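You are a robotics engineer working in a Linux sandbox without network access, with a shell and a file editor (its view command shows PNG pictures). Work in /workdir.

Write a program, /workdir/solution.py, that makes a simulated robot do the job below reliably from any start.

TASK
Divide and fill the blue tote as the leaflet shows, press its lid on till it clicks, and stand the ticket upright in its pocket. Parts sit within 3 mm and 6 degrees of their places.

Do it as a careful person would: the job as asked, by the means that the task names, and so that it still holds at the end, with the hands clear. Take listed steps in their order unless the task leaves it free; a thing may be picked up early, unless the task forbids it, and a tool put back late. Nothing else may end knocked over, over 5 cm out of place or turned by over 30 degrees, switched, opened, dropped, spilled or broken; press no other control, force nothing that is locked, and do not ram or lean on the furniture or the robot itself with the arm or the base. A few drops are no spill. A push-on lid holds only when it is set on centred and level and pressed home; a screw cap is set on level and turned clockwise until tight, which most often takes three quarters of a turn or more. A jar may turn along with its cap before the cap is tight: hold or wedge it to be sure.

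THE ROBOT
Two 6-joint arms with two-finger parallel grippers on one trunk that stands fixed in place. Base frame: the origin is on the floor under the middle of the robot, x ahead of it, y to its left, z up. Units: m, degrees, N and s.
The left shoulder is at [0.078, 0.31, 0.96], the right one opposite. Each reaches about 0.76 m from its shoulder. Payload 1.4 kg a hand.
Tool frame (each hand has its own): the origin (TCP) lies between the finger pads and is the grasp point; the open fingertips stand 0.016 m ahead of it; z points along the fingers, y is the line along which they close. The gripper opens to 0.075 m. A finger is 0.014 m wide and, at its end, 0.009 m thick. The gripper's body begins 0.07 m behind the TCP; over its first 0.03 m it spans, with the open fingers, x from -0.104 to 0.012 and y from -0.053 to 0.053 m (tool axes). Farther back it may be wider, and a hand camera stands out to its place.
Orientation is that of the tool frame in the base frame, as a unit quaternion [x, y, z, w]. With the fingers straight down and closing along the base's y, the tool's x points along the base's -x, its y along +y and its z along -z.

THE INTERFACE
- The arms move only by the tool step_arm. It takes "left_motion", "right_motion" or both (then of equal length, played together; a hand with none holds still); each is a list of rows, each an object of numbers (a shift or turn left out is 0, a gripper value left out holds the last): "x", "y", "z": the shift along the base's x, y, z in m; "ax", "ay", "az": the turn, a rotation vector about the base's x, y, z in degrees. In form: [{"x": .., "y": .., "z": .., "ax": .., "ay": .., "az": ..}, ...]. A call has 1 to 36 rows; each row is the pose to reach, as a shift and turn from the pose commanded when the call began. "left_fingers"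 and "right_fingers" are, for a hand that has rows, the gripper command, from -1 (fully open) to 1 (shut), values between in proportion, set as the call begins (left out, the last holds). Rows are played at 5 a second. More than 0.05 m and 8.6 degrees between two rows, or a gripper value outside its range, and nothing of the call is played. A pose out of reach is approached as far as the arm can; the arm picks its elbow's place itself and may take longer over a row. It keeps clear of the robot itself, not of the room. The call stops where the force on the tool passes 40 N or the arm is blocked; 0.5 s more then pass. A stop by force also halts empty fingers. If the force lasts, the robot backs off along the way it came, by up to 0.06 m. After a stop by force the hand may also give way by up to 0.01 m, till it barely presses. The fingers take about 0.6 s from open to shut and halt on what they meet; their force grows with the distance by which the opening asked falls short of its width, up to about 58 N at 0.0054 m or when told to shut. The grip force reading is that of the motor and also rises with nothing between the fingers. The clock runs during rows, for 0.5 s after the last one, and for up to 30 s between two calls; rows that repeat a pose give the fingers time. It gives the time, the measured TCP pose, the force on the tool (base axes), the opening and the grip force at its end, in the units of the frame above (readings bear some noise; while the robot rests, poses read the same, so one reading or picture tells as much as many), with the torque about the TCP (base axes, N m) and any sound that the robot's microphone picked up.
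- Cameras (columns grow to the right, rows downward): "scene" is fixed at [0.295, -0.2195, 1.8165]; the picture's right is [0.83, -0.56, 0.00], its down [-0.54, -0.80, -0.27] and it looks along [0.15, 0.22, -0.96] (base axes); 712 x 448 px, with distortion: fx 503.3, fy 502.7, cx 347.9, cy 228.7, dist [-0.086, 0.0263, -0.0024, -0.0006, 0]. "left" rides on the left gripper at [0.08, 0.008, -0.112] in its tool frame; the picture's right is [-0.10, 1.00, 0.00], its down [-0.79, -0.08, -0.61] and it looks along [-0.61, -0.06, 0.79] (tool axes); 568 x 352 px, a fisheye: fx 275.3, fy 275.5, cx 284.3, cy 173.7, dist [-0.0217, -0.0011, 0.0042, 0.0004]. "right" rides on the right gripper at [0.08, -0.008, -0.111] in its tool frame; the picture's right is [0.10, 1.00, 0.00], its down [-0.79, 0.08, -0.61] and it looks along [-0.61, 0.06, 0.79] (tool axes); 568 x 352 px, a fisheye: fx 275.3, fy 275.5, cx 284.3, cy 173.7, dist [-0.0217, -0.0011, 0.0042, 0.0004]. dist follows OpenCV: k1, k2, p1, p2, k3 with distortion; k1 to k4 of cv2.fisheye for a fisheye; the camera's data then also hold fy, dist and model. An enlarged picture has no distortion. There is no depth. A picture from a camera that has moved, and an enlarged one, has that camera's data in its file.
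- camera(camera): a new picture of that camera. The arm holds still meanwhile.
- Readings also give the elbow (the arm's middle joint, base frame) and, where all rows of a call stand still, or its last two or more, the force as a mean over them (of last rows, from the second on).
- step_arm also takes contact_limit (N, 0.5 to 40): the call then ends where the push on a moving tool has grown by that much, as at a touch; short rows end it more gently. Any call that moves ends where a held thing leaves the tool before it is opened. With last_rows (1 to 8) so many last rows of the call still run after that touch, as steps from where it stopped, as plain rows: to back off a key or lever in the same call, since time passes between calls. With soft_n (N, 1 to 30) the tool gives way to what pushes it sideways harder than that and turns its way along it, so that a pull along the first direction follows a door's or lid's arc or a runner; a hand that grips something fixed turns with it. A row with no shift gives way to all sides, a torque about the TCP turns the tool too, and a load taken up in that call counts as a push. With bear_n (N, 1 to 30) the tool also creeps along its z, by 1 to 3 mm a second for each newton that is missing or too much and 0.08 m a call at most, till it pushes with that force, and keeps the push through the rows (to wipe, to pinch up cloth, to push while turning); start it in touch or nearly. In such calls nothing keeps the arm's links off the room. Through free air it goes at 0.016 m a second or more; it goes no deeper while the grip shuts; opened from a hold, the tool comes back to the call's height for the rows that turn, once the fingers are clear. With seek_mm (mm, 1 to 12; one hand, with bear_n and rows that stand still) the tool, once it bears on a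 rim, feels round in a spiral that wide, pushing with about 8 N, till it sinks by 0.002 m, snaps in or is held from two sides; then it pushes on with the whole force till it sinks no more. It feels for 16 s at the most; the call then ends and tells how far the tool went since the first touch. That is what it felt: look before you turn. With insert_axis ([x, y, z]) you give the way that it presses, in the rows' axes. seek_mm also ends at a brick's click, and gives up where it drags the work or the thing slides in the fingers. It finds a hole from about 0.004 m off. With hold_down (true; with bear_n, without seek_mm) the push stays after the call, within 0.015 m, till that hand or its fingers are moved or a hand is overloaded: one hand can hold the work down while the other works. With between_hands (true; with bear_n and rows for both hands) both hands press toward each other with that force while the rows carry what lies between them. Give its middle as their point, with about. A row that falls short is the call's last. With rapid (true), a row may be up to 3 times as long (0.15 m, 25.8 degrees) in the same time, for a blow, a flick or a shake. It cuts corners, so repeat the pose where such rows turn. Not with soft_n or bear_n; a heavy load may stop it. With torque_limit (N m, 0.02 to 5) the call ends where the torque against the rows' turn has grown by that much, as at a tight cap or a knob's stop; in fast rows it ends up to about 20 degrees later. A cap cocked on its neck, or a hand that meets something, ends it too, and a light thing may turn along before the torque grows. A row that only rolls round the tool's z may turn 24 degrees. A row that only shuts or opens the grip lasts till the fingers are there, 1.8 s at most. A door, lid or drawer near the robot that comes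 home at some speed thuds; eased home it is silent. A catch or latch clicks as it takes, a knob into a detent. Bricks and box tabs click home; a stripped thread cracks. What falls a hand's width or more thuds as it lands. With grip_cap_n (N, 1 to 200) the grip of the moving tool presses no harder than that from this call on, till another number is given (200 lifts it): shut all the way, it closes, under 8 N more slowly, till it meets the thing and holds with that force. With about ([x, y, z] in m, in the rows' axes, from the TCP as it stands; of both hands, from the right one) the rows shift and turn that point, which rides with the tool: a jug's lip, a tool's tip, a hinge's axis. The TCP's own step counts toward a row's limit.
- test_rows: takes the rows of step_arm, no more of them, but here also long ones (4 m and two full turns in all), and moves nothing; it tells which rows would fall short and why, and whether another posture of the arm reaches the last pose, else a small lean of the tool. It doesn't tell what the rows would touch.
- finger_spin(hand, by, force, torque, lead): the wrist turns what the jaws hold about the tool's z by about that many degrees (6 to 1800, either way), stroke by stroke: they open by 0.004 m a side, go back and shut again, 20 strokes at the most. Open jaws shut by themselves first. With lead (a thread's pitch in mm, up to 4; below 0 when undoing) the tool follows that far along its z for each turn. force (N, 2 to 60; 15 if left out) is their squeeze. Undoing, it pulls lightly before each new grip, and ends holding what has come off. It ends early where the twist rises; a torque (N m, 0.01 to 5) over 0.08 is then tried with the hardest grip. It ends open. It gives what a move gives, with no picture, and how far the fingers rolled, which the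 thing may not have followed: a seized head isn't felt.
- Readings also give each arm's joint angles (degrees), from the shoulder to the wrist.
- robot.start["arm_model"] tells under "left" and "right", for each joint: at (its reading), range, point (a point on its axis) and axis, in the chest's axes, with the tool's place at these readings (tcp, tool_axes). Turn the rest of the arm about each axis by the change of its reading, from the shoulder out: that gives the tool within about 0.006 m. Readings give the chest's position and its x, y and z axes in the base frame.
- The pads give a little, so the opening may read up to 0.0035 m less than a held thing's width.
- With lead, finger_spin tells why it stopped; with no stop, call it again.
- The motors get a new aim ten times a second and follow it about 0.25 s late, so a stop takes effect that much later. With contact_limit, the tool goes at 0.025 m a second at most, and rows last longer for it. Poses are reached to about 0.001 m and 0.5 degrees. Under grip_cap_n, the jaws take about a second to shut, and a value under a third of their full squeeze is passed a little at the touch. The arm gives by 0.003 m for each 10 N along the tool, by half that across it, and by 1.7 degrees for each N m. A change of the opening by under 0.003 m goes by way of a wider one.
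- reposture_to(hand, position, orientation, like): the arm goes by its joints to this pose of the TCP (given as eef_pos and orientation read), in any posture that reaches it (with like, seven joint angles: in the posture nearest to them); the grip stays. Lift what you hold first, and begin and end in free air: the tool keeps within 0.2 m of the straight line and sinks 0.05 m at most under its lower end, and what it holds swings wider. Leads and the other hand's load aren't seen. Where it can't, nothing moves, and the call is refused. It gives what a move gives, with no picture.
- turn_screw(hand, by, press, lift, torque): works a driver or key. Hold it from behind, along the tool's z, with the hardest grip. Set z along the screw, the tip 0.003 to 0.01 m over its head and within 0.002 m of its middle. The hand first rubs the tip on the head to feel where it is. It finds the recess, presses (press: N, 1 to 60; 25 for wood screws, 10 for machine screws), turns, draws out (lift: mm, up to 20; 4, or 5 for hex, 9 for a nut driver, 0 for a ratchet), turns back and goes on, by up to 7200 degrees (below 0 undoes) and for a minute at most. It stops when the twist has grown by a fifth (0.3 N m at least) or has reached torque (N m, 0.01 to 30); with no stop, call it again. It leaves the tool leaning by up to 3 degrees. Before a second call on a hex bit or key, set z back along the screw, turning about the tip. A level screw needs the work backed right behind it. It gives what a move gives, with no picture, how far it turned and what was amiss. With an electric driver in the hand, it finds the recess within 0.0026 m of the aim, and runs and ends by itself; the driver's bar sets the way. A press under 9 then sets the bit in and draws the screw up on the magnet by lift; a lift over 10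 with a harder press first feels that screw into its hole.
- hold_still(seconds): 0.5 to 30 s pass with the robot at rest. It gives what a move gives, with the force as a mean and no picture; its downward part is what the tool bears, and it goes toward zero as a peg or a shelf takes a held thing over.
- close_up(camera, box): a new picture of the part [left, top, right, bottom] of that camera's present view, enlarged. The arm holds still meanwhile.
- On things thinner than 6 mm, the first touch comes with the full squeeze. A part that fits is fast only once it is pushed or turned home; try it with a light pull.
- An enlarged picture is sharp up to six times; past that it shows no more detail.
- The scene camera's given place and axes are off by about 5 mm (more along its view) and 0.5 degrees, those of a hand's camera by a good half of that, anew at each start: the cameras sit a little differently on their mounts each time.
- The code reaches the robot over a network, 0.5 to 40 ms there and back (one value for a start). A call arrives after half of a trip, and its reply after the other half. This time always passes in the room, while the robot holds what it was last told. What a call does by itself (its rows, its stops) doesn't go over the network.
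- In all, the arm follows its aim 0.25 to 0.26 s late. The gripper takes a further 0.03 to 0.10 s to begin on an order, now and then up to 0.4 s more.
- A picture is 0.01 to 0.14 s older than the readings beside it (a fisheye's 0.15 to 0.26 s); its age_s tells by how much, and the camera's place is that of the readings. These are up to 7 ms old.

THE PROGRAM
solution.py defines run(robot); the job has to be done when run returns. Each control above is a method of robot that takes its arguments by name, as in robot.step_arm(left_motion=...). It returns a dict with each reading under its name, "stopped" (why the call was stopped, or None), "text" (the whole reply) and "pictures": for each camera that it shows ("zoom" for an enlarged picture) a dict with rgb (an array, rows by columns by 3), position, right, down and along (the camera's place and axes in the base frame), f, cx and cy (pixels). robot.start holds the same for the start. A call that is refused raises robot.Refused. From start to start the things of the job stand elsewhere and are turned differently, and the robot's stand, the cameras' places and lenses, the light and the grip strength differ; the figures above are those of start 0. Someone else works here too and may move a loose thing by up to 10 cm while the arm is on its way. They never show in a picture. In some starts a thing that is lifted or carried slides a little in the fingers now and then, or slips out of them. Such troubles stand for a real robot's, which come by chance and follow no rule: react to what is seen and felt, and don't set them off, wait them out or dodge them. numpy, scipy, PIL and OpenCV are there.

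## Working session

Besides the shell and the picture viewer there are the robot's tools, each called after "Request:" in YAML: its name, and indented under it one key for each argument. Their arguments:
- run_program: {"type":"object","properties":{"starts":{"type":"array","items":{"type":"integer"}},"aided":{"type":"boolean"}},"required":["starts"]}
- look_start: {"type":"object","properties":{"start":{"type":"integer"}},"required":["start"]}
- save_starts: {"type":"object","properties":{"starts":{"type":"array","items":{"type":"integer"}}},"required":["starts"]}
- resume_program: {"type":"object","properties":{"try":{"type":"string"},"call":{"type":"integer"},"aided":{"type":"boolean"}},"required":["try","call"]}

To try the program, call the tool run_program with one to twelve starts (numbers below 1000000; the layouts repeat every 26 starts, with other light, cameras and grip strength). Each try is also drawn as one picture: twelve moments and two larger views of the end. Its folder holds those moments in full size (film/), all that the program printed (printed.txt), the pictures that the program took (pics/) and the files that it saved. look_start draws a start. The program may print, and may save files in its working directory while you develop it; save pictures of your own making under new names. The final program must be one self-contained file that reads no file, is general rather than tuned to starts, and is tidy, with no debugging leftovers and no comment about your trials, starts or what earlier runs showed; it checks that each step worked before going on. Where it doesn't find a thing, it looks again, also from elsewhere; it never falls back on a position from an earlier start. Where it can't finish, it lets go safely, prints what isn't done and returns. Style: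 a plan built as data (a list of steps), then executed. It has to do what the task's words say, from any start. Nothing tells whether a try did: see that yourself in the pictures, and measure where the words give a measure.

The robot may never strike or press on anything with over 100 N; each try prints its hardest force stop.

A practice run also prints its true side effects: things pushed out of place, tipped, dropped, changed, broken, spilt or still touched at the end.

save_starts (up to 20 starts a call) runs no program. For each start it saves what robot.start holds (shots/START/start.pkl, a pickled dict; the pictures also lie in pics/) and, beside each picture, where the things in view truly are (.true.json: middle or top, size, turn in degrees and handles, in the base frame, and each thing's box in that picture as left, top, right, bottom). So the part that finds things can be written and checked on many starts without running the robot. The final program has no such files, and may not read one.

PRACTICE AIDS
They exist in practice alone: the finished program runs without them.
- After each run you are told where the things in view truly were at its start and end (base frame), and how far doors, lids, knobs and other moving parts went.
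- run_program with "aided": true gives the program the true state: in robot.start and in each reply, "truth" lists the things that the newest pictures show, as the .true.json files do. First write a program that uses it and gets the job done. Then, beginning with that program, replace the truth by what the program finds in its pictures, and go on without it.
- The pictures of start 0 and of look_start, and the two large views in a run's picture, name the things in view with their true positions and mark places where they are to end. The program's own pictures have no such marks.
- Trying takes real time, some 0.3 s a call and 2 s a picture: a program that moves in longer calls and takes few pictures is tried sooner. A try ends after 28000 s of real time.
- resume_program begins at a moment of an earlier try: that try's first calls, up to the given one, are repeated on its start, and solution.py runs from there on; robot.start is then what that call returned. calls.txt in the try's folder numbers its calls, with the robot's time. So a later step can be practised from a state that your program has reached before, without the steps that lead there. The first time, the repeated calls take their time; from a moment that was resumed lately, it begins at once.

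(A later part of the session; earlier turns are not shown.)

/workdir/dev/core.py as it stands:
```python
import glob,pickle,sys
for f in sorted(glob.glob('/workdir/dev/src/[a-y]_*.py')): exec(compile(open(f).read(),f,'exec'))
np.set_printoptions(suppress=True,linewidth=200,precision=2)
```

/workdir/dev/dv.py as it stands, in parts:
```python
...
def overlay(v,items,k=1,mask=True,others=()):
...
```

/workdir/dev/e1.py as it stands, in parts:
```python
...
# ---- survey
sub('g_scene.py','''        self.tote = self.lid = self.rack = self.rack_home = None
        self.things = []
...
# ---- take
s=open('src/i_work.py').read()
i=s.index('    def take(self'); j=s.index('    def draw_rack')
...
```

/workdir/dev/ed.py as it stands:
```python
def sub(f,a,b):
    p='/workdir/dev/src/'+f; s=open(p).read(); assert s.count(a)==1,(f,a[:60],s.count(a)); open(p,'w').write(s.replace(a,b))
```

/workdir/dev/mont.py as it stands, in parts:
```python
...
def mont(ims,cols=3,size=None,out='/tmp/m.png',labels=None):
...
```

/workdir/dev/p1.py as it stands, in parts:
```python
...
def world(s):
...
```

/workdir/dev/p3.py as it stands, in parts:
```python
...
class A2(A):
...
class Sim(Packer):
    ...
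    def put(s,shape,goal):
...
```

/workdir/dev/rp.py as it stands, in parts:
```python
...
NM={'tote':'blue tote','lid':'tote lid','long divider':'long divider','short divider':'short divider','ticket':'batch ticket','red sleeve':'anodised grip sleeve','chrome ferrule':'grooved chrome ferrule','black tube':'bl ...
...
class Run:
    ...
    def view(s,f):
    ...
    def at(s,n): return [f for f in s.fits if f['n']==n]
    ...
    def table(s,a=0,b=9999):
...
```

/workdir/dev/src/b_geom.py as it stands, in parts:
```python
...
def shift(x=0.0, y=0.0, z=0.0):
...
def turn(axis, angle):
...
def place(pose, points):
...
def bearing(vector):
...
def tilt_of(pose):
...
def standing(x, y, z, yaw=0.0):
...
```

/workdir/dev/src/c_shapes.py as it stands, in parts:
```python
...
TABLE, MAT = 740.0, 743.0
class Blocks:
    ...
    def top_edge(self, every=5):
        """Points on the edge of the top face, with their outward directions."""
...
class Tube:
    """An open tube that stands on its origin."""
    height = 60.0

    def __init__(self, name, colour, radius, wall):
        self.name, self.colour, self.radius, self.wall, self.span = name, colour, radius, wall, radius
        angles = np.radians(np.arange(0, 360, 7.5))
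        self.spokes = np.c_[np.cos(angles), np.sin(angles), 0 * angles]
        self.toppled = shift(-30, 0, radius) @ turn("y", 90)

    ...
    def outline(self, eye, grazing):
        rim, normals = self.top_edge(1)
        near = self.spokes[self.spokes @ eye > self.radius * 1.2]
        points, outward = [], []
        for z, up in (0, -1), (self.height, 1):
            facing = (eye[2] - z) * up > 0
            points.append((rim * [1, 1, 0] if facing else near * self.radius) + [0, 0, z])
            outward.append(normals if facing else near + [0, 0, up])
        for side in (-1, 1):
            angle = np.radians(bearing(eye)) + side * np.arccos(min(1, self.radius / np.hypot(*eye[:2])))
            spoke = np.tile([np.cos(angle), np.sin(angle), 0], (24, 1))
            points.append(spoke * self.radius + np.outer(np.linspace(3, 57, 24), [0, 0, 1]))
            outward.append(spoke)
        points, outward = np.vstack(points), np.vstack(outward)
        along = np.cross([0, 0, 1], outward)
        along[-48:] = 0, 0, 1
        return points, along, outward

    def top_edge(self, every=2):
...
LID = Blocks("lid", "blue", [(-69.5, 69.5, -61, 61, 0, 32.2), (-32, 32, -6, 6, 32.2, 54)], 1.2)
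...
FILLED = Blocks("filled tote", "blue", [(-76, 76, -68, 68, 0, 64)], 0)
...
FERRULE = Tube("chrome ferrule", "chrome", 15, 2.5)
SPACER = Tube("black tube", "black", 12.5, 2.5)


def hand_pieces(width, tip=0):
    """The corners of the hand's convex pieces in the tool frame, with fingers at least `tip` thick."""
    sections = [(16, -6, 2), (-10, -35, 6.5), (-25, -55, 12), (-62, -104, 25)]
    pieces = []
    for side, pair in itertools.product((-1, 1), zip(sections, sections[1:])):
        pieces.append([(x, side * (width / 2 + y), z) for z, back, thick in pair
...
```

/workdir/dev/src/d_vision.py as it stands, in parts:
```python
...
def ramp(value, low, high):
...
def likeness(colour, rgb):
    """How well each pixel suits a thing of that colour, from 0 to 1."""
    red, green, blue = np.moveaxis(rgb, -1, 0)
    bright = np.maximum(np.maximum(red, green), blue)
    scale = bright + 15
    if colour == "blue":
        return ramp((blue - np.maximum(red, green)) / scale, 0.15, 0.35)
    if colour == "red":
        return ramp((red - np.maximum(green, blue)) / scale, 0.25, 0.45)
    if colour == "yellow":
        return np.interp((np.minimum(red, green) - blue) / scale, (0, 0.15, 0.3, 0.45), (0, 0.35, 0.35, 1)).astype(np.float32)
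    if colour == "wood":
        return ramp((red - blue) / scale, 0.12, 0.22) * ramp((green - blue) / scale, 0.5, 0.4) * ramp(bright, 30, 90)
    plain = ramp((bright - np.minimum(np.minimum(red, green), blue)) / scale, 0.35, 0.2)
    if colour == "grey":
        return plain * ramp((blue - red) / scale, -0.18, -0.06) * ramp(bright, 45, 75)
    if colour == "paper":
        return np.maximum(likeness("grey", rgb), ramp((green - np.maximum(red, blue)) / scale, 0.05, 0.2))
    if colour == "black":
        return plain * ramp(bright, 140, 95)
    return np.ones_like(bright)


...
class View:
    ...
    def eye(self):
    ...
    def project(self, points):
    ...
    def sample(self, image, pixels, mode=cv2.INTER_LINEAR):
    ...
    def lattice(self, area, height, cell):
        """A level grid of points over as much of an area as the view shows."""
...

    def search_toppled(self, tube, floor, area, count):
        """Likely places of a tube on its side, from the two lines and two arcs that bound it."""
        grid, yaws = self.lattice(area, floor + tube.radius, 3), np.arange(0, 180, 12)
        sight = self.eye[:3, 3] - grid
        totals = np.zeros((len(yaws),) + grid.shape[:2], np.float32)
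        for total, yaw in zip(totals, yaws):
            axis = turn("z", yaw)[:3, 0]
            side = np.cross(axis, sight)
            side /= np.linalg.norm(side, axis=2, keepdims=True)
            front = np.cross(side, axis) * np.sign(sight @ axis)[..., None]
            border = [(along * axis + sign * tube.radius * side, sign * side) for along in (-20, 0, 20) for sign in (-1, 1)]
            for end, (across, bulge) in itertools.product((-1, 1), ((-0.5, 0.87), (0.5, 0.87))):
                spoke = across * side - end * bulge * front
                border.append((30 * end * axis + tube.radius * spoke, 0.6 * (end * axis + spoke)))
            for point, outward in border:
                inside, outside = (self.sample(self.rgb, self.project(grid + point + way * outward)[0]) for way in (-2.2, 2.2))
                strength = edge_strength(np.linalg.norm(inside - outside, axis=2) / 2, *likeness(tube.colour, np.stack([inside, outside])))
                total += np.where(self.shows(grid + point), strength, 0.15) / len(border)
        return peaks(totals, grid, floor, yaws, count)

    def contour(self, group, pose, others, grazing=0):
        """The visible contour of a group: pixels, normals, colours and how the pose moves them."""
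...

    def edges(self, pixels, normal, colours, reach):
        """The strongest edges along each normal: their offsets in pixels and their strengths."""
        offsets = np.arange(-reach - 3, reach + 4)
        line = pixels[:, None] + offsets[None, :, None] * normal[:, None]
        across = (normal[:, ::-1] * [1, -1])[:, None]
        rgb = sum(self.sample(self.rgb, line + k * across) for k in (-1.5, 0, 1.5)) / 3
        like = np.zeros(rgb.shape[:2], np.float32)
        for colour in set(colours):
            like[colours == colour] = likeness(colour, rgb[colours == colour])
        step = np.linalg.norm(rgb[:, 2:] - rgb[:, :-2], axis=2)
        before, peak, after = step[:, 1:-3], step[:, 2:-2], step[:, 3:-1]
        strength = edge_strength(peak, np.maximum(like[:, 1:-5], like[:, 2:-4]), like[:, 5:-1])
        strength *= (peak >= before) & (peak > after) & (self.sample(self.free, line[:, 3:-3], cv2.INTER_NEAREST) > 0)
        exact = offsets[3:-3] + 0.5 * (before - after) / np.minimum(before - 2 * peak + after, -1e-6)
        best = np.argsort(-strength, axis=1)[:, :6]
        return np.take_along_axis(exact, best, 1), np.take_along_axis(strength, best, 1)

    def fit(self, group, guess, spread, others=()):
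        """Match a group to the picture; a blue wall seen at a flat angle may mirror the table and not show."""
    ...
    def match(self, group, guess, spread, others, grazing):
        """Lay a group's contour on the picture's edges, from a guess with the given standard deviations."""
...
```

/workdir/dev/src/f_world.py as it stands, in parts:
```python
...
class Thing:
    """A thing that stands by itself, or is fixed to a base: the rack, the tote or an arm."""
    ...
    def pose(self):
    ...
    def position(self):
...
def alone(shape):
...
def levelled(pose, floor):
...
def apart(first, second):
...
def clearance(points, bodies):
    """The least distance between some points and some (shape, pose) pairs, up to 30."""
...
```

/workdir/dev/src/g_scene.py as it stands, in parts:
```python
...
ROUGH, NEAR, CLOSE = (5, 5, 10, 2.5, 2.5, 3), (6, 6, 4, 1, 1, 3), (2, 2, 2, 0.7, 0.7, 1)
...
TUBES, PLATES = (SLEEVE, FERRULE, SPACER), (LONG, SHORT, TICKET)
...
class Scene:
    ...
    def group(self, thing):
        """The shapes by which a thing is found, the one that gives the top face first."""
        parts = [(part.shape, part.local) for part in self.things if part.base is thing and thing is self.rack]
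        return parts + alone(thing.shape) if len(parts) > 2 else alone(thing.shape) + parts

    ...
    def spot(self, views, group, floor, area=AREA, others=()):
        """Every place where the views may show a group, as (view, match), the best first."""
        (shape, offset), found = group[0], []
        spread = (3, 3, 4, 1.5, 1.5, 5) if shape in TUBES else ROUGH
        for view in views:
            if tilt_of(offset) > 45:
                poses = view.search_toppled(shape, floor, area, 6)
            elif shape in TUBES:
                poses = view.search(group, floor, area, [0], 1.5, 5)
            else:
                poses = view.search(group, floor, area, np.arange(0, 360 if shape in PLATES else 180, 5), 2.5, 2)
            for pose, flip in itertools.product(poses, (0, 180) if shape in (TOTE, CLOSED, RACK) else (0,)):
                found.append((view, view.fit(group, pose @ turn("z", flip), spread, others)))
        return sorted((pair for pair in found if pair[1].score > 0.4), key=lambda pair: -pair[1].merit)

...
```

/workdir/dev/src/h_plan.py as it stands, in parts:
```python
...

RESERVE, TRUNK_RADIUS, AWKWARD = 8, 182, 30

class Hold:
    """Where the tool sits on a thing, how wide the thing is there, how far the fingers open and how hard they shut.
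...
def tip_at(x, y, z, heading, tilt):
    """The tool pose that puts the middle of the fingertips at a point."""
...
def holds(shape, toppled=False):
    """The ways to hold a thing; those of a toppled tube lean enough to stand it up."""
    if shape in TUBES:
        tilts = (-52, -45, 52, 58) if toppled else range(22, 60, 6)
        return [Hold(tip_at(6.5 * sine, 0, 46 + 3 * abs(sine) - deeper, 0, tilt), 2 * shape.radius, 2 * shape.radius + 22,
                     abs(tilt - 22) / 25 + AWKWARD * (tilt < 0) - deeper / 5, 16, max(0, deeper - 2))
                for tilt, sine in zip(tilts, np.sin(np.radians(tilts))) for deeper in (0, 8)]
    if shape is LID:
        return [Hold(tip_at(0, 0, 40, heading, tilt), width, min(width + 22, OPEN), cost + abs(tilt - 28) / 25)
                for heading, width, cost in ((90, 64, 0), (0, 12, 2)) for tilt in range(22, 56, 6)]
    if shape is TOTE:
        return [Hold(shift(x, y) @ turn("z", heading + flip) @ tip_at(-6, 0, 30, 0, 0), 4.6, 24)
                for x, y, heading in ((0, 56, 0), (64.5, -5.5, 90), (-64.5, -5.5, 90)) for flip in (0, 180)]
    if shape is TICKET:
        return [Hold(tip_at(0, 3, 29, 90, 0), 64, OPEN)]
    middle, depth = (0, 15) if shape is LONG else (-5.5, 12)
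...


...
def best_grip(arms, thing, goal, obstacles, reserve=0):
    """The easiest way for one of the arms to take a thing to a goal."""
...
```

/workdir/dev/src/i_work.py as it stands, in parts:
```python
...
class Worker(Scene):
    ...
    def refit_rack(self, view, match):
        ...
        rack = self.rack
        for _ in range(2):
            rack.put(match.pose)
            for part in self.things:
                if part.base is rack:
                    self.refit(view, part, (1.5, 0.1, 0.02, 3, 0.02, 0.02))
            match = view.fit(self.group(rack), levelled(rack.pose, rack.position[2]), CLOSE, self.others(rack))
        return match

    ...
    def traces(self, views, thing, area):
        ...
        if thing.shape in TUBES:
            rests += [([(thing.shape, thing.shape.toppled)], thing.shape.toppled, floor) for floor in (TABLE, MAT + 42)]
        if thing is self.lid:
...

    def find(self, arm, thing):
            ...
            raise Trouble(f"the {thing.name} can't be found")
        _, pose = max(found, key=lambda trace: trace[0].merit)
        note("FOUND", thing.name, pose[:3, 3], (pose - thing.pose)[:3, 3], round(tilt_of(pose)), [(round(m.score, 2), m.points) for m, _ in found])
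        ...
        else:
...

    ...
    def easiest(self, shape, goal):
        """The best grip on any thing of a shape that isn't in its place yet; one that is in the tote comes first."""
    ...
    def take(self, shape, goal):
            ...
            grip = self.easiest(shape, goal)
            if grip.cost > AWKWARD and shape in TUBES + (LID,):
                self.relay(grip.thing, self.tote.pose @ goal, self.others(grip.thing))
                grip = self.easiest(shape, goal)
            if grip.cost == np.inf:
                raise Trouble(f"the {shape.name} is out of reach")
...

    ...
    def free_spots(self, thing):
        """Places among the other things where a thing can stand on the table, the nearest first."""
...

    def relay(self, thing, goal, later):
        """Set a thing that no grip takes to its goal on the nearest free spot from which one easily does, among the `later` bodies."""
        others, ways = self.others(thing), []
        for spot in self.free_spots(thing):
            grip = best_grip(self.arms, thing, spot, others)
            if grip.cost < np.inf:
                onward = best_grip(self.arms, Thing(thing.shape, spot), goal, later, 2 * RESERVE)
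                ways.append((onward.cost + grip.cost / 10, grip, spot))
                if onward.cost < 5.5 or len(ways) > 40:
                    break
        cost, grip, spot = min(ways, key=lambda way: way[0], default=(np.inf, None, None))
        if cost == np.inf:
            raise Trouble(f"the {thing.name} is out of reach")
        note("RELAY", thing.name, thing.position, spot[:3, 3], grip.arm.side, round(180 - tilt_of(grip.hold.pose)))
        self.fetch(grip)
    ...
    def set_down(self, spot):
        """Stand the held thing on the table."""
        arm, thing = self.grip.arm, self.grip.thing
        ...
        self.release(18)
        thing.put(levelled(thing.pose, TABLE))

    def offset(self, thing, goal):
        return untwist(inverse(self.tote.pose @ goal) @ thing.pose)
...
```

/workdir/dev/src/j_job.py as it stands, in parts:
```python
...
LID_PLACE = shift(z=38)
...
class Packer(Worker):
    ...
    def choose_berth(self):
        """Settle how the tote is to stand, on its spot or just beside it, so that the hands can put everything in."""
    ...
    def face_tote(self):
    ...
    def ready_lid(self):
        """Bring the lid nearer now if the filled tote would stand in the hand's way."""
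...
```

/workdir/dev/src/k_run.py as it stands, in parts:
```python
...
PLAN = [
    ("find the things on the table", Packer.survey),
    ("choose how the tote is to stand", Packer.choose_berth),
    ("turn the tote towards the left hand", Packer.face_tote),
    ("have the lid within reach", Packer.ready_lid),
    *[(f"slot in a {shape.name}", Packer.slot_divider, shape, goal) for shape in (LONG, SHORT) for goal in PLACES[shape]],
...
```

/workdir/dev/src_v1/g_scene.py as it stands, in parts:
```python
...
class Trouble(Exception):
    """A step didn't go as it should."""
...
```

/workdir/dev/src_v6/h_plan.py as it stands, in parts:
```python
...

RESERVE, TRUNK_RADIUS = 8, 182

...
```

View /tmp/m.png

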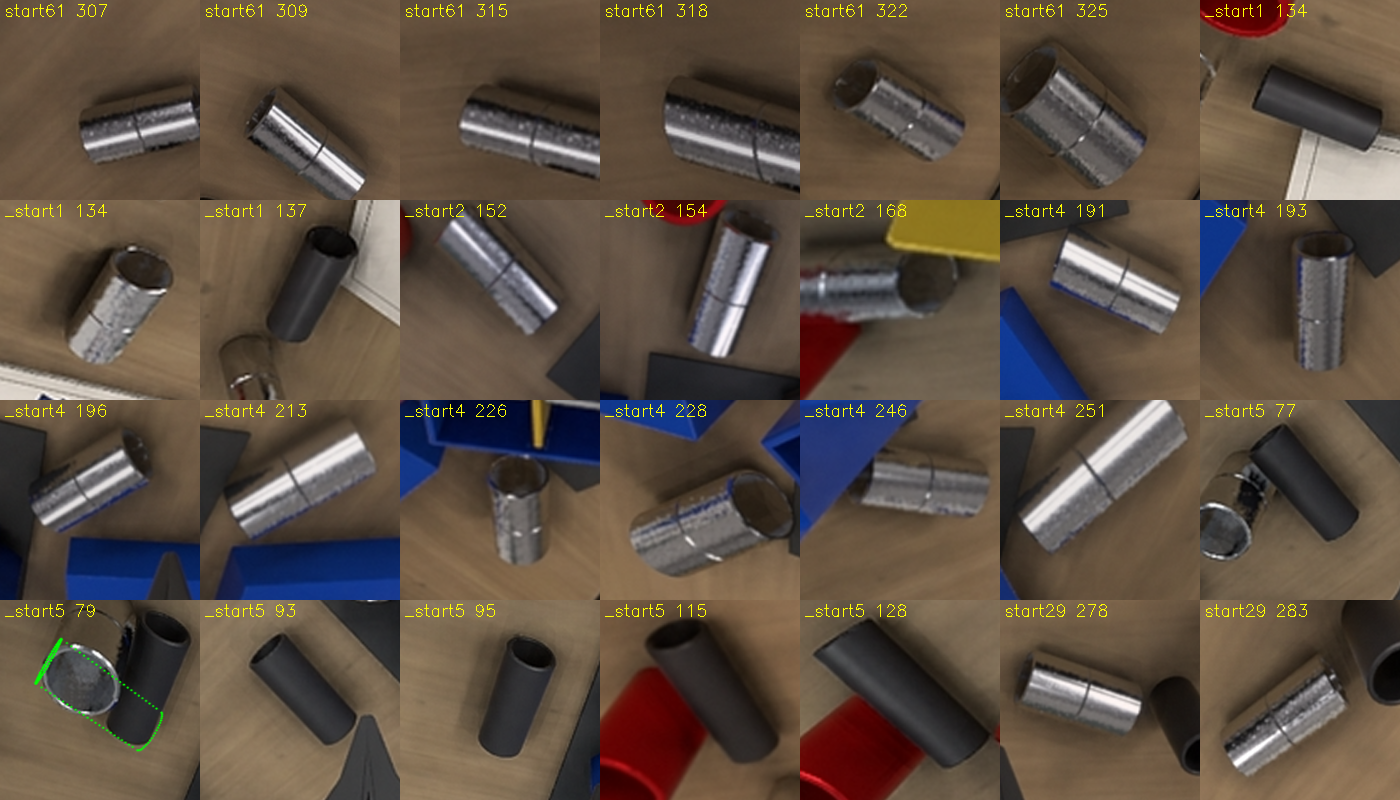

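```bash
cd /workdir/dev && cat > t45.py <<'E'
from rp import *
import core
S={NM[s.name]:s for s in TUBES}
_l=core.likeness
def lk(colour,rgb):
    if colour!='steel': return _l(colour,rgb)
    red, green, blue = np.moveaxis(rgb, -1, 0)
    bright = np.maximum(np.maximum(red, green), blue); scale=bright+15
    return ramp((red-blue)/scale,0.3,0.15)*ramp((bright - np.minimum(np.minimum(red, green), blue)) / scale, 0.35, 0.2)
core.likeness=lk
ims=[]; L=[]; R={}
variants=[('old',FERRULE,0)]+[('%s r%g h%g'%(c,r,h),Tube('g',c,r,1),h) for c,r,h in (('grey',12,3.5),('steel',12,3.5),('steel',13,2),('steel',11,5))]
res={k:[] for k,_,_ in variants}
for name,n,kind,p,yaw,d in pickle.load(open('/tmp/lying.pkl','rb')):
    s=S[kind]
    if s is not FERRULE: continue
    r=R.get(name) or R.setdefault(name,Run(name)); v=r.view(r.at(n)[0])
    for k,sh,h in variants:
        up=15+h-sh.radius
        G=[(sh,shift(z=up)@sh.toppled)]
        poses=[shift(z=-up)@q for q in v.search_toppled(sh,TABLE+up,p[:2]+[[-200],[200]],6)]
        M=[v.fit(G,q,(3,3,4,1.5,1.5,5)) for q in poses]
        good=[m for m in M if np.hypot(*(m.pose[:2,3]-p[:2]))<32]
        bad=[m.score for m in M if m not in good]
        m=max(good,key=lambda m:m.merit) if good else None
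        res[k].append((m.score if m else 0,max(bad,default=0)))
        if k=='steel r12 h3.5':
            c=v.project((m.pose[:3,3]+[0,0,15] if m else p)[None])[0][0]; kk=v.focal/d*55
            im=overlay(v,[(G,m.pose)] if m else [],2,False)
            A=np.float32([[100/kk/2,0,100-100/kk*c[0]],[0,100/kk/2,100-100/kk*c[1]]]); ims.append(cv2.warpAffine(im,A,(200,200))); L.append('%s %d'%(name[-7:],n))
for k in res: a=np.array(res[k]); print(k.ljust(16),(a[:,0]*100).astype(int),'\n'+' '*16,(a[:,1]*100).astype(int))
mont(ims,7,labels=L)
E
python3 t45.py
```

```text
old              [41 25 27 34 36 28  0  0 36 43  0  0  0 30  0  0  0 51 46 51] 
                 [33 33 36 33 30 26 38 32 36 31 43 47 38 89 56 34 64 36 34 26]
grey r12 h3.5    [32  0 30 24 32 22 41 52 33 16 65 31 30 54  0 31 29 55 22 34] 
                 [24 34 18 16  0  0 36 32 58 34 46 46 49 33 49 47 44 42 14 39]
steel r12 h3.5   [52 35 45 40 36 38 43 65 44 29 79 46 48 45  0 51 41 58 43 42] 
                 [50 26 36 24 26  0 43 51 57 25 32 40 51 33 49 43 53 45 29 19]
steel r13 h2     [44 34 43 40 33 21 50 44 46 33 69 41 39 42 50 43 41 53 39 37] 
                 [51 33 38 27 26  0 41 44 58 46 38 42 36 33 52 45 49 34 28 19]
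steel r11 h5     [61 42 52 47 41 31 53 57 39 36 76 54 50 56  0 43 43 52 44 50] 
                 [50 29 30 22 26 14 40 53 53 26 35 38 36 34 53 52 51 37 30 36]
```

View /tmp/m.png

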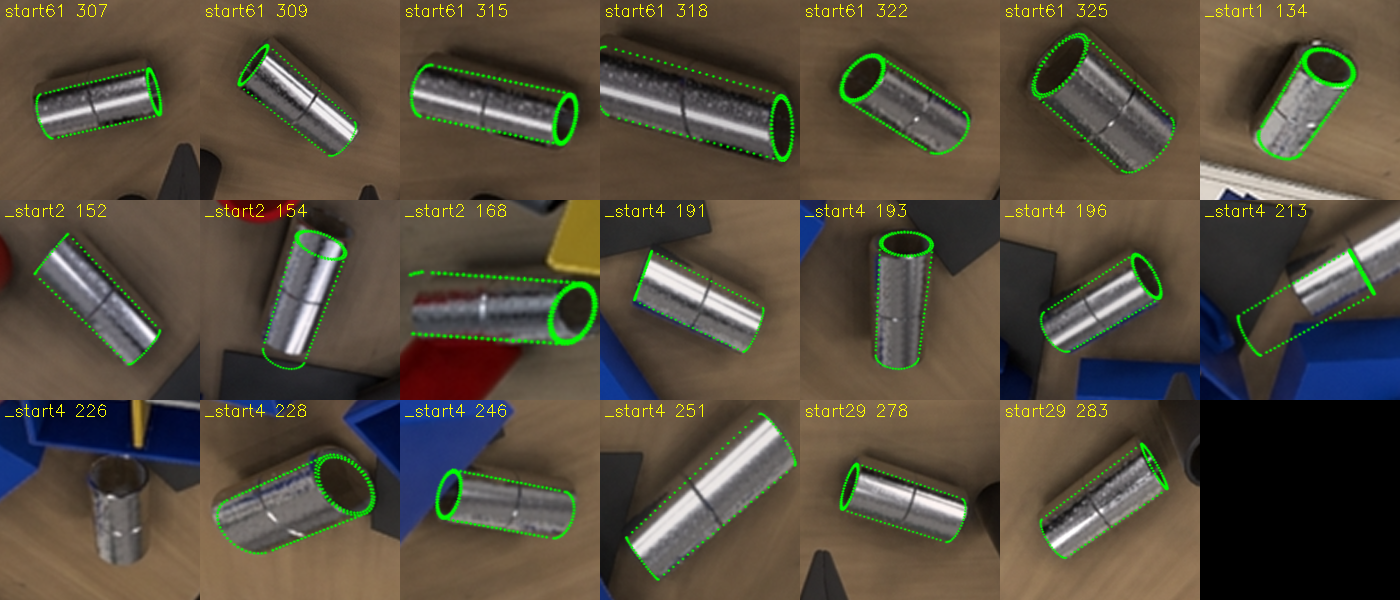

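```bash
cd /workdir/dev && python3 - <<'E'
from ed import sub
sub('c_shapes','facing = (eye[2] - z) * up > 0','facing = self.wall and (eye[2] - z) * up > 0')
E
sed -i "s/^variants=.*/variants=[('%s r%g h%g'%(c,r,h),Tube('g',c,r,0),h) for c,r,h in (('steel',12,3.5),('steel',11,4),('steel',10.5,5),('steel',11.5,4))]/" t45.py && sed -i "s/if k=='steel r12 h3.5'/if k=='steel r11 h4'/" t45.py && python3 t45.py
```

```text
steel r12 h3.5   [52 37 43 41 35 37 52 65 50 36 77 46 45 45  0 54 40 58 44 42] 
                 [50 26 36 24 27  0 44 45 57 23 34 42 51 34 47 45 51 49 31 19]
steel r11 h4     [61 14 54 45 41 32 59 44 43 38 75 54 54 57  0 60 50 57 43 54] 
                 [50 53 30 21 39 14 37 48 30 26 37 40 53 38 56 55 42 43 30 36]
steel r10.5 h5   [61 51 58 44 45 35 56 61 50 37 76 53 49 61  0 36 47 73 47 59] 
                 [51 39 29 22 29 15 39 58 30 40 41 40 39 39 51 57 44 45 27 41]
steel r11.5 h4   [53 36 47 41 36 41 52 43 49 37 75 47 53 56  0 47 41 59 52 44] 
                 [51 35 27 23 36 14 37 45 57 31 41 41 52 40 54 54 49 43 31 36]Traceback (most recent call last):
  File "<stdin>", line 2, in <module>
  File "/workdir/dev/ed.py", line 2, in sub
    p='/workdir/dev/src/'+f; s=open(p).read(); assert s.count(a)==1,(f,a[:60],s.count(a)); open(p,'w').write(s.replace(a,b))
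                               ~~~~^^^
FileNotFoundError: [Errno 2] No such file or directory: '/workdir/dev/src/c_shapes'
```

```bash
cd /workdir/dev && python3 - <<'E'
from ed import sub
sub('c_shapes.py','facing = (eye[2] - z) * up > 0','facing = self.wall and (eye[2] - z) * up > 0')
E
python3 t45.py
```

```text
steel r12 h3.5   [72 43 50 46 48 58 74 65 66 37 65 61 55 55  0 32 51 58 55 55] 
                 [50 42 60 38 38  0 46 51 57 76 48 50 51 39 54 49 40 61 40 18]
steel r11 h4     [78 60 67 66 40 54 66 57 63 43 65 67 62 57  0 75 65 57 61 66] 
                 [50 40 42 35 43 25 47 46 40 39 51 38 53 43 57 72 47 45 35 30]
steel r10.5 h5   [73 62 70 64 60 35 56 61 72 46 70 65 59 61  0 42 67 73 63 74] 
                 [51 42 42 33 37 26 46 65 37 38 50 39 45 42 58 69 51 58 35 44]
steel r11.5 h4   [72 40 60 52 39 65 67 54 55 45 64 60 62 56  0 57 55 59 68 59] 
                 [51 44 43 35 40 22 47 50 57 37 50 47 52 44 54 74 40 50 34 25]
```

```bash
cd /workdir/dev && cp -r src src_v7 && python3 - <<'E'
from ed import sub
sub('c_shapes.py','''    """An open tube that stands on its origin."""''','''    """An open tube that stands on its origin; one without a wall is known by its flanks alone."""''')
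sub('c_shapes.py','''        for side in (-1, 1):
            angle = np.radians(bearing(eye)) + side * np.arccos(min(1, self.radius / np.hypot(*eye[:2])))
            spoke = np.tile([np.cos(angle), np.sin(angle), 0], (24, 1))
            points.append(spoke * self.radius + np.outer(np.linspace(3, 57, 24), [0, 0, 1]))
            outward.append(spoke)
        points, outward = np.vstack(points), np.vstack(outward)
        along = np.cross([0, 0, 1], outward)
        along[-48:] = 0, 0, 1
''','''        count = 24 if self.wall else 56
        for side in (-1, 1):
            angle = np.radians(bearing(eye)) + side * np.arccos(min(1, self.radius / np.hypot(*eye[:2])))
            spoke = np.tile([np.cos(angle), np.sin(angle), 0], (count, 1))
            points.append(spoke * self.radius + np.outer(np.linspace(3, 57, count), [0, 0, 1]))
            outward.append(spoke)
        points, outward = np.vstack(points), np.vstack(outward)
        along = np.cross([0, 0, 1], outward)
        along[-2 * count:] = 0, 0, 1
''')
sub('c_shapes.py','''SPACER = Tube("black tube", "black", 12.5, 2.5)
''','''SPACER = Tube("black tube", "black", 12.5, 2.5)
GLINT = Tube("glint", "steel", 11, 0)


def appearance(shape, pose):
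    """A toppled ferrule mirrors the table in its flanks, and shows as a slimmer, grey tube along its top."""
    return (GLINT, shift(*4 * pose[2, :3])) if shape is FERRULE and tilt_of(pose) > 45 else (shape, np.eye(4))
''')
sub('d_vision.py','''    if colour == "paper":''','''    if colour == "steel":
        return plain * ramp((blue - red) / scale, -0.3, -0.15)
    if colour == "paper":''')
sub('d_vision.py','''    def search_toppled(self, tube, floor, area, count):
        """Likely places of a tube on its side, from the two lines and two arcs that bound it."""
        grid, yaws = self.lattice(area, floor + tube.radius, 3), np.arange(0, 180, 12)''','''    def search_toppled(self, tube, offset, floor, area, count):
        """Likely places of a tube on its side, from the two lines and two arcs that bound it."""
        grid, yaws = self.lattice(area, floor + offset[2, 3], 3), np.arange(0, 180, 12)''')
sub('d_vision.py','''    def edges(self, pixels''','''    def is_printed(self, group, pose):
        """Whether all round a group the picture is paler than the table, as round a drawing on a leaflet."""
        pixels, normal, _, _, depth = self.contour(group, pose, ())
        pale, wood = self.rgb.min(2), likeness("wood", self.rgb) > 0.5
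        beside = self.sample(pale, (pixels + normal * (4 * self.focal / depth)[:, None])[None])
        return wood.any() and np.median(beside) > 1.1 * np.median(pale[wood])

    def edges(self, pixels''')
sub('g_scene.py','''        return parts + alone(thing.shape) if len(parts) > 2 else alone(thing.shape) + parts''','''        own = [appearance(thing.shape, thing.pose)]
        return parts + own if len(parts) > 2 else own + parts''')
sub('g_scene.py','''        spread = (3, 3, 4, 1.5, 1.5, 5) if shape in TUBES else ROUGH
''','''        tubular = isinstance(shape, Tube)
''')
sub('g_scene.py','''                poses = view.search_toppled(shape, floor, area, 6)
            elif shape in TUBES:''','''                poses = view.search_toppled(shape, offset, floor, area, 6)
            elif tubular:''')
sub('g_scene.py','''                found.append((view, view.fit(group, pose @ turn("z", flip), spread, others)))
        return sorted((pair for pair in found if pair[1].score > 0.4), key=lambda pair: -pair[1].merit)''','''                match = view.fit(group, pose @ turn("z", flip), (3, 3, 4, 1.5, 1.5, 5) if tubular else ROUGH, others)
                if match.score > 0.4 and not (tubular and view.is_printed(group, match.pose)):
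                    found.append((view, match))
        return sorted(found, key=lambda pair: -pair[1].merit)''')
sub('i_work.py','''            rests += [([(thing.shape, thing.shape.toppled)], thing.shape.toppled, floor) for floor in (TABLE, MAT + 42)]''','''            toppled = thing.shape.toppled
            shape, offset = appearance(thing.shape, toppled)
            rests += [([(shape, toppled @ offset)], toppled, floor) for floor in (TABLE, MAT + 42)]''')
sub('i_work.py','''        _, pose = max(found, key=lambda trace: trace[0].merit)''','''        _, pose = max(found, key=lambda trace: trace[0].merit - apart(trace[1], thing.pose) / 2000)''')
# holds and relay
sub('h_plan.py','''RESERVE, TRUNK_RADIUS, AWKWARD = 8, 182, 30''','''RESERVE, TRUNK_RADIUS = 8, 182''')
sub('h_plan.py','''    """The ways to hold a thing; those of a toppled tube lean enough to stand it up."""
    if shape in TUBES:
        tilts = (-52, -45, 52, 58) if toppled else range(22, 60, 6)
        return [Hold(tip_at(6.5 * sine, 0, 46 + 3 * abs(sine) - deeper, 0, tilt), 2 * shape.radius, 2 * shape.radius + 22,
                     abs(tilt - 22) / 25 + AWKWARD * (tilt < 0) - deeper / 5, 16, max(0, deeper - 2))
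                for tilt, sine in zip(tilts, np.sin(np.radians(tilts))) for deeper in (0, 8)]
''','''    """The ways to hold a thing; a toppled tube is held leaning enough to stand it up, or else across its middle."""
    if shape in TUBES:
        tilts, width = (52, 58) if toppled else range(22, 60, 6), 2 * shape.radius
        across = [Hold(tip_at(6.5, 0, 30, 0, tilt), width, width + 22, abs(tilt - 105) / 25, 16)
                  for tilt in range(75, 140, 15) if toppled]
        return across + [Hold(tip_at(6.5 * sine, 0, 46 + 3 * sine - deeper, 0, tilt), width, width + 22,
                              (tilt - 22) / 25 - deeper / 5, 16, max(0, deeper - 2))
                         for tilt, sine in zip(tilts, np.sin(np.radians(tilts))) for deeper in (0, 8)]
''')
sub('i_work.py','''            if grip.cost > AWKWARD and shape in TUBES + (LID,):
                self.relay(grip.thing, self.tote.pose @ goal, self.others(grip.thing))
                grip = self.easiest(shape, goal)
''','''            for _ in range(2):
                if grip.cost == np.inf and shape in TUBES + (LID,):
                    self.relay(grip.thing, self.tote.pose @ goal, self.others(grip.thing))
                    grip = self.easiest(shape, goal)
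''')
sub('i_work.py','''        """Set a thing that no grip takes to its goal on the nearest free spot from which one easily does, among the `later` bodies."""
        others, ways = self.others(thing), []
        for spot in self.free_spots(thing):
            grip = best_grip(self.arms, thing, spot, others)
            if grip.cost < np.inf:
                onward = best_grip(self.arms, Thing(thing.shape, spot), goal, later, 2 * RESERVE)
                ways.append((onward.cost + grip.cost / 10, grip, spot))
                if onward.cost < 5.5 or len(ways) > 40:
                    break
        cost, grip, spot = min(ways, key=lambda way: way[0], default=(np.inf, None, None))
        if cost == np.inf:
            raise Trouble(f"the {thing.name} is out of reach")
''','''        """Set a thing that no grip takes to its goal on a free spot from which one does, among the `later` bodies.

        A toppled tube that can't be stood up is laid down so that it can.
        """
        spots = list(self.free_spots(thing))
        cost, grip, spot = self.best_stop(thing, [(spot, goal) for spot in spots], later, 40)
        if cost == np.inf and tilt_of(thing.pose) > 45:
            stops = [(spot @ turn("z", yaw) @ thing.shape.toppled, spot) for spot in spots[::3] for yaw in range(0, 180, 30)]
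            cost, grip, spot = self.best_stop(thing, stops, later, 150)
        if cost == np.inf:
            raise Trouble(f"the {thing.name} is out of reach")
''')
sub('i_work.py','''    def relay(self, thing, goal, later):''','''    def best_stop(self, thing, stops, later, most):
        """Of (stop, goal) pairs, the first from which a thing easily goes on, or the best of `most`, as (cost, grip, stop)."""
        ways = [(np.inf, None, None)]
        for stop, goal in stops:
            grip = best_grip(self.arms, thing, stop, self.others(thing))
            if grip.cost < np.inf:
                onward = best_grip(self.arms, Thing(thing.shape, stop), goal, later, 2 * RESERVE)
                ways.append((onward.cost + grip.cost / 10, grip, stop))
                if onward.cost < 5.5 or len(ways) > most:
                    break
        return min(ways, key=lambda way: way[0])

    def relay(self, thing, goal, later):''')
sub('i_work.py','''        """Stand the held thing on the table."""''','''        """Put the held thing on the table."""''')
sub('i_work.py','''        thing.put(levelled(thing.pose, TABLE))

    def offset''','''        thing.put(shift(*(thing.pose - spot)[:2, 3]) @ spot)

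    def offset''')
E
sh build.sh xa.py; python3 lint.py | grep -v "unused local"
sed -i "s/^variants=.*/variants=[('steel r11 h4',GLINT,4)]/; s/v.search_toppled(sh,TABLE+up,/v.search_toppled(sh,sh.toppled,TABLE+up,/" t45.py; python3 t45.py
cat > t46.py <<'E'
from p3 import *
import p3,sys
rng=p3.rng=np.random.default_rng(1)
tot=[]
for seed in eval(sys.argv[1]):
    w=world(seed); w.__class__=Sim; log=[]
    core.note=lambda *a: log.append('%s%s'%(a[4][0],a[5])) if a[0]=='RELAY' else None
    for a in w.arms: a.__class__=A2
    w.choose_berth(); w.face_tote(); w.ready_lid(); out=[]
    for i,step in enumerate(PLAN[4:17]):
        shape=step[2]; log.clear(); t0=time.time()
        if shape in TUBES and rng.random()<.6:
            g=w.easiest(shape,step[3]); t=g.thing
            for _ in range(99):
                p=standing(*t.position[:2]+rng.normal(0,30,2),740,rng.uniform(0,360))@shape.toppled
                pts=place(p,[[0,0,z] for z in range(0,61,10)])
                if clearance(pts,w.others(t))>shape.radius: break
            t.put(p)
            try: w.put(*step[2:]); out.append('+'.join(log) or '.')
            except Trouble as e:
                out.append('FAIL(%s %s %d)'%(shape.colour,np.round(t.position[:2]).astype(int),best_grip(w.arms,t,t.pose,w.others(t)).cost<99)); t.put(w.tote.pose@step[3],w.tote); t.in_place=True
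            out[-1]+='/%ds'%(time.time()-t0)
        else: w.put(*step[2:])
    print(seed,out,flush=True); tot+=out
print(len(tot),sum('FAIL' in o for o in tot))
E
timeout 550 python3 t46.py "range(0,8)"
```

```text
1630 solution.py
unused globals ['save', 'restore']
steel r11 h4     [78 66 80 74 52 46 66 54 66 48 59 70 58 61  0 78 75 50 59 71] 
                 [50 45 48 38 47 22 48 44 49 43 50 44 47 48 57 77 55 48 31 39]Traceback (most recent call last):
  File "/workdir/dev/t46.py", line 9, in <module>
    w.choose_berth(); w.face_tote(); w.ready_lid(); out=[]
                                     ~~~~~~~~~~~^^
  File "/workdir/dev/src/j_job.py", line 60, in ready_lid
    self.relay(self.lid, self.tote.pose @ LID_PLACE, later)
    ~~~~~~~~~~^^^^^^^^^^^^^^^^^^^^^^^^^^^^^^^^^^^^^^^^^^^^^
  File "/workdir/dev/src/i_work.py", line 226, in relay
    raise Trouble(f"the {thing.name} is out of reach")
core.Trouble: the lid is out of reach
```

```bash
cd /workdir/dev && python3 p3.py "[0]"; cat > t47.py <<'E'
from p3 import *
import p3,sys
rng=p3.rng=np.random.default_rng(1)
w=world(0); w.__class__=Sim
for a in w.arms: a.__class__=A2
print(w.tote.position,w.lid.position,bearing(w.lid.pose[:,0]))
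w.choose_berth(); w.face_tote(); print(w.tote.position,bearing(w.tote.pose[:,0]))
later = [(FILLED, w.tote.pose)] + [(shape, pose) for shape, pose in w.others(w.lid) if shape not in TUBES]
for res in (0,8,12,16): print(res,best_grip(w.arms, w.lid, w.tote.pose @ LID_PLACE, later, res).cost,best_grip(w.arms, w.lid, w.lid.pose, w.others(w.lid), res).cost)
S=list(w.free_spots(w.lid)); print(len(S))
for s in S[:40:4]: print(s[:2,3],best_grip(w.arms,w.lid,s,w.others(w.lid)).cost,best_grip(w.arms,Thing(LID,s),w.tote.pose@LID_PLACE,later,16).cost)
E
python3 t47.py
```

```text
0 ok max 5.2@3 ['RELAY:lid', 'DRAW:2'] 22s
[450.48   4.29 743.  ] [653.  -9. 740.] -92.0
[452.21   8.4  743.  ] -51.31051053566861
0 inf 6.998838965280976
8 inf 7.160428308581693
12 inf 7.369516710660125
16 inf 8.082557296304202
23
[650.48  -7.  ] 6.1195732933974725 inf
[630.48 -27.  ] 6.866111057272434 inf
[630.48 -47.  ] inf inf
[630.48 -67.  ] inf 4.5609101457095615
[650.48  73.  ] inf inf
[650.48  93.  ] inf 4.912992882516553
```

```bash
cd /workdir/dev && cat > t48.py <<'E'
from p3 import *
import p3,sys,copy
B={}
for seed in range(26):
    p3.rng=np.random.default_rng(seed)
    w=world(seed); w.__class__=Sim
    for a in w.arms: a.__class__=A2
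    w.choose_berth(); B[seed]=w.berth; w.tote.put(w.berth)
    later = [(FILLED, w.tote.pose)] + [(shape, pose) for shape, pose in w.others(w.lid) if shape not in TUBES]
    print(seed,np.round(w.tote.position[:2]),np.round(w.lid.position[:2]),np.round([best_grip(w.arms, w.lid, w.tote.pose @ LID_PLACE, later, res).cost for res in (0,12,20)],1),round(best_grip(w.arms, w.lid, w.lid.pose, w.others(w.lid)).cost,1),flush=True)
pickle.dump(B,open('berths.pkl','wb'))
E
timeout 570 python3 t48.py
```

```text
0 [450.   4.] [653.  -9.] [inf inf inf] 7.5
1 [348. 194.] [355. -38.] [3.1 3.1 3.1] 3.0
2 [372.  68.] [543.  39.] [3.9 4.3 4.8] 3.5
3 [385.  44.] [551.  32.] [3.1 3.6 3.8] 2.7
4 [426. 149.] [610. 116.] [3.6 3.9 4.1] 2.9
5 [432. 140.] [593. 116.] [3.3 3.3 3.5] 2.4
6 [383.  71.] [594.  90.] [3.4 3.7 3.8] 2.7
7 [312.  48.] [507. 108.] [2.9 3.  3. ] 2.3
8 [336. 179.] [505. 152.] [3.3 3.3 3.3] 2.2
9 [428. 183.] [601. 103.] [3.4 3.7 3.8] 2.6
10 [460. 101.] [642. 138.] [3.6 3.9 5.1] 2.7
11 [326. 147.] [500. 196.] [3.1 3.1 3.1] 2.4
12 [362. 111.] [547. 141.] [3.3 3.3 3.3] 2.4
13 [302.  -8.] [491. 158.] [3.3 3.4 3.4] 3.0
14 [367.  -7.] [544. -10.] [2.7 2.9 3. ] 2.8
15 [337.  20.] [494.  40.] [2.8 2.9 3.1] 2.6
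16 [361.  79.] [557. 126.] [3.9 4.5 4.6] 3.6
17 [405.  38.] [599.  38.] [3.8 4.1 5.2] 2.9
18 [387. 128.] [557. 147.] [3.3 3.3 3.3] 2.3
19 [371. -31.] [546.  79.] [3.3 3.3 3.4] 2.4
20 [355. 122.] [545. 142.] [3.3 3.3 3.3] 2.3
21 [421. 146.] [597. 126.] [3.4 3.5 3.7] 2.5
22 [482. 173.] [656. 165.] [3.9 5.2 5.3] 2.9
23 [492. 178.] [662. 210.] [3.7 4.1 5.1] 2.8
24 [389. 199.] [560. 196.] [3.3 3.3 3.3] 2.3
25 [436. 113.] [612. 112.] [3.6 3.8 4. ] 2.8
```

```bash
cd /workdir/dev && cat > t49.py <<'E'
from p3 import *
import p3,sys
B=pickle.load(open('berths.pkl','rb'))
w=world(0); w.__class__=Sim; w.berth=B[0]; w.tote.put(B[0])
for t in w.things:
    if t.base is None: print(t.name,np.round(t.position[:2]),round(bearing(t.pose[:,0])))
later = [(FILLED, w.tote.pose)] + [(shape, pose) for shape, pose in w.others(w.lid) if shape not in TUBES]
rim=LID.top_edge()[0]*[1,1,.2]
for yaw in (0,90):
  print('     '+' '.join('%8d'%y for y in range(-100,221,20)))
  for x in range(660,440,-20):
    row=[]
    for y in range(-100,221,20):
        s=standing(x,y,740,bearing(w.lid.pose[:,0])+yaw); c=clearance(place(s,rim),w.others(w.lid))
        if c<8: row.append('       .'); continue
        a=best_grip(w.arms,w.lid,s,w.others(w.lid)).cost; b=best_grip(w.arms,Thing(LID,s),w.tote.pose@LID_PLACE,later,16).cost
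        row.append(('%d/%s/%s'%(c,'-' if a>99 else int(a),'-' if b>99 else int(b))).rjust(8))
    print(x,' ',' '.join(row))
E
python3 t49.py; grep -h "RELAY" ../runs/0*/notes.txt | grep lid | cut -c1-100
```

```text
tote [450.   4.] -52
lid [653.  -9.] -92
rack [512. 230.] -77
red sleeve [ 596. -377.] 52
red sleeve [396. 128.] 105
red sleeve [ 445. -350.] 115
chrome ferrule [ 469. -130.] -27
chrome ferrule [ 469. -220.] 127
chrome ferrule [ 589. -254.] -9
black tube [526. 116.] -104
black tube [ 527. -427.] 141
black tube [ 522. -165.] -121
         -100      -80      -60      -40      -20        0       20       40       60       80      100      120      140      160      180      200      220
660     30/8/5   30/-/-   30/-/-   30/-/-   30/-/-   30/-/-   30/-/-   30/-/-   30/-/-   30/8/-   24/5/5        .        .        .        .        .        .
640     30/-/3   30/-/4   30/-/-   30/-/-   30/6/-   30/6/-   30/-/-   30/-/-   30/-/-   30/-/5   22/-/4        .        .        .        .        .        .
620     22/-/3   25/-/4   24/-/4   23/8/4   23/5/-   22/5/-   21/5/-   21/-/5   22/-/4   22/-/4   15/-/3        .        .        .        .        .        .
600          .        .        .        .        .        .        .        .        .        .        .        .        .        .        .        .        .
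580          .        .        .        .        .        .        .        .        .        .        .        .        .        .        .        .        .
560          .        .        .        .        .        .        .        .        .        .        .        .        .        .        .        .        .
540          .        .        .        .        .        .        .        .        .        .        .        .        .        .        .        .        .
520          .        .        .        .        .        .        .        .        .        .        .        .        .        .        .        .        .
500          .        .        .        .        .        .        .        .        .        .        .        .        .        .        .        .        .
480          .        .        .        .        .        .        .        .        .        .        .        .        .        .        .        .        .
460          .        .        .        .        .        .        .        .        .        .        .        .        .        .        .        .        .
         -100      -80      -60      -40      -20        0       20       40       60       80      100      120      140      160      180      200      220
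660     30/-/-   30/-/-   30/-/-   30/-/-   30/-/-   30/-/-   30/-/-   30/-/-   30/-/-   30/-/-   30/-/6   10/-/5        .        .        .        .        .
640     30/-/7   30/-/8   30/-/-   30/-/-   30/-/-   30/-/-   30/-/-   30/-/-   30/-/-   30/-/6   26/-/5   11/-/5        .        .        .        .        .
620     16/-/6   18/-/8   15/-/8   15/-/8   14/-/-   13/-/-   12/-/-   12/-/6   14/-/6   13/-/5   12/-/5        .        .        .        .        .        .
600          .        .        .        .        .        .        .        .        .        .        .        .        .        .        .        .        .
580          .        .        .        .        .        .        .        .        .        .        .        .        .        .        .        .        .
560          .        .        .        .        .        .        .        .        .        .        .        .        .        .        .        .        .
540          .        .        .        .        .        .        .        .        .        .        .        .        .        .        .        .        .
520          .        .        .        .        .        .        .        .        .        .        .        .        .        .        .        .        .
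500          .        .        .        .        .        .        .        .        .        .        .        .        .        .        .        .        .
480          .        .        .        .        .        .        .        .        .        .        .        .        .        .        .        .        .
460          .        .        .        .        .        .        .        .        .        .        .        .        .        .        .        .        .
#45 RELAY lid [658.  -25.1 739.9] [648.9 -61.9 740. ] right 46
#45 RELAY lid [654.8 -24.  740. ] [632.8 -20.1 740. ] right 46
#70 RELAY lid [655.5 -24.4 740. ] [633.8 -39.7 740. ] right 46
#46 RELAY lid [654.  -25.3 740. ] [632.2 -21.1 740. ] right 46
```

```bash
cd /workdir/dev && sed -i 's/for yaw in (0,90):/for yaw in (25,-25,45):/; s/range(660,440,-20)/range(650,590,-10)/; s/range(-100,221,20)/range(-120,121,20)/g' t49.py && python3 t49.py | tail -22
```

```text
black tube [ 522. -165.] -121
         -120     -100      -80      -60      -40      -20        0       20       40       60       80      100      120
650     30/6/3   30/-/3   30/-/3   30/7/3   30/5/3   30/6/-   30/8/-   30/-/-   30/6/-   30/-/-   28/-/-   30/-/-   18/-/-
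640     30/6/3   30/-/3   30/-/3   22/-/3   23/7/4   30/-/-   30/5/-   30/-/-   30/7/-   23/6/9   18/-/-   25/-/-   15/-/9
630     30/-/2   30/-/3   29/-/3   13/-/3   14/-/3   22/-/-   30/7/-   30/6/8   29/-/8   14/5/-    8/6/-   16/-/6   11/-/5
620     30/-/2   30/-/2   23/-/3        .        .   13/7/4   21/-/6   29/6/-   24/8/8    8/5/6        .        .        .
610     25/-/2   30/-/2   17/-/2        .        .        .   11/-/4   19/-/6   20/6/5        .        .        .        .
600     15/-/2   23/6/2   10/-/2        .        .        .        .   10/-/4   17/5/5        .        .        .        .
         -120     -100      -80      -60      -40      -20        0       20       40       60       80      100      120
650     30/-/-   30/-/-   30/-/-   30/8/-   30/-/-   30/-/-   30/-/-   30/-/-   30/8/4   30/6/4   30/-/4   27/-/3   16/-/3
640     25/-/-   30/-/-   30/-/-   30/-/-   30/-/-   30/7/-   25/-/-   21/-/-   27/6/5   30/6/3   30/7/3   18/-/3        .
630     15/-/-   26/-/-   30/6/-   30/-/-   30/6/-   26/-/-   16/6/-   12/-/-   19/5/4   30/-/3   27/-/3    9/-/3        .
620          .   20/7/8   30/5/-   30/8/-   26/-/-   16/-/-    8/-/-        .   11/7/4   24/6/3   25/-/3        .        .
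610          .   16/5/4   30/5/7   26/5/7   17/-/-    9/7/-        .        .        .   16/5/3   17/-/3        .        .
600          .   11/5/4   26/5/5   17/5/7    8/6/7        .        .        .        .    8/5/3    8/5/3        .        .
         -120     -100      -80      -60      -40      -20        0       20       40       60       80      100      120
650     30/5/3   30/6/3   30/-/3   30/-/3   29/-/3   22/6/3   30/5/3   30/5/4   30/5/6   30/-/5   30/-/5   21/-/5   19/-/5
640     30/5/3   30/5/3   30/-/3   30/-/3   21/-/3   12/-/3   22/5/3   30/5/3   30/5/5   30/-/5   22/7/5   11/-/5   13/-/5
630     30/-/3   30/6/3   30/6/3   29/-/3   14/-/3        .   14/5/3   27/5/4   30/6/5   29/6/5   15/-/5        .        .
620     29/-/3   30/7/3   30/5/3   22/-/3        .        .        .   19/5/5   30/-/5   23/5/5    8/7/5        .        .
610     21/-/2   30/-/3   30/6/3   15/6/3        .        .        .   11/5/5   23/6/5   16/7/5        .        .        .
600     14/-/2   27/-/2   23/6/2    8/-/3        .        .        .        .   15/5/5    9/-/5        .        .        .
```

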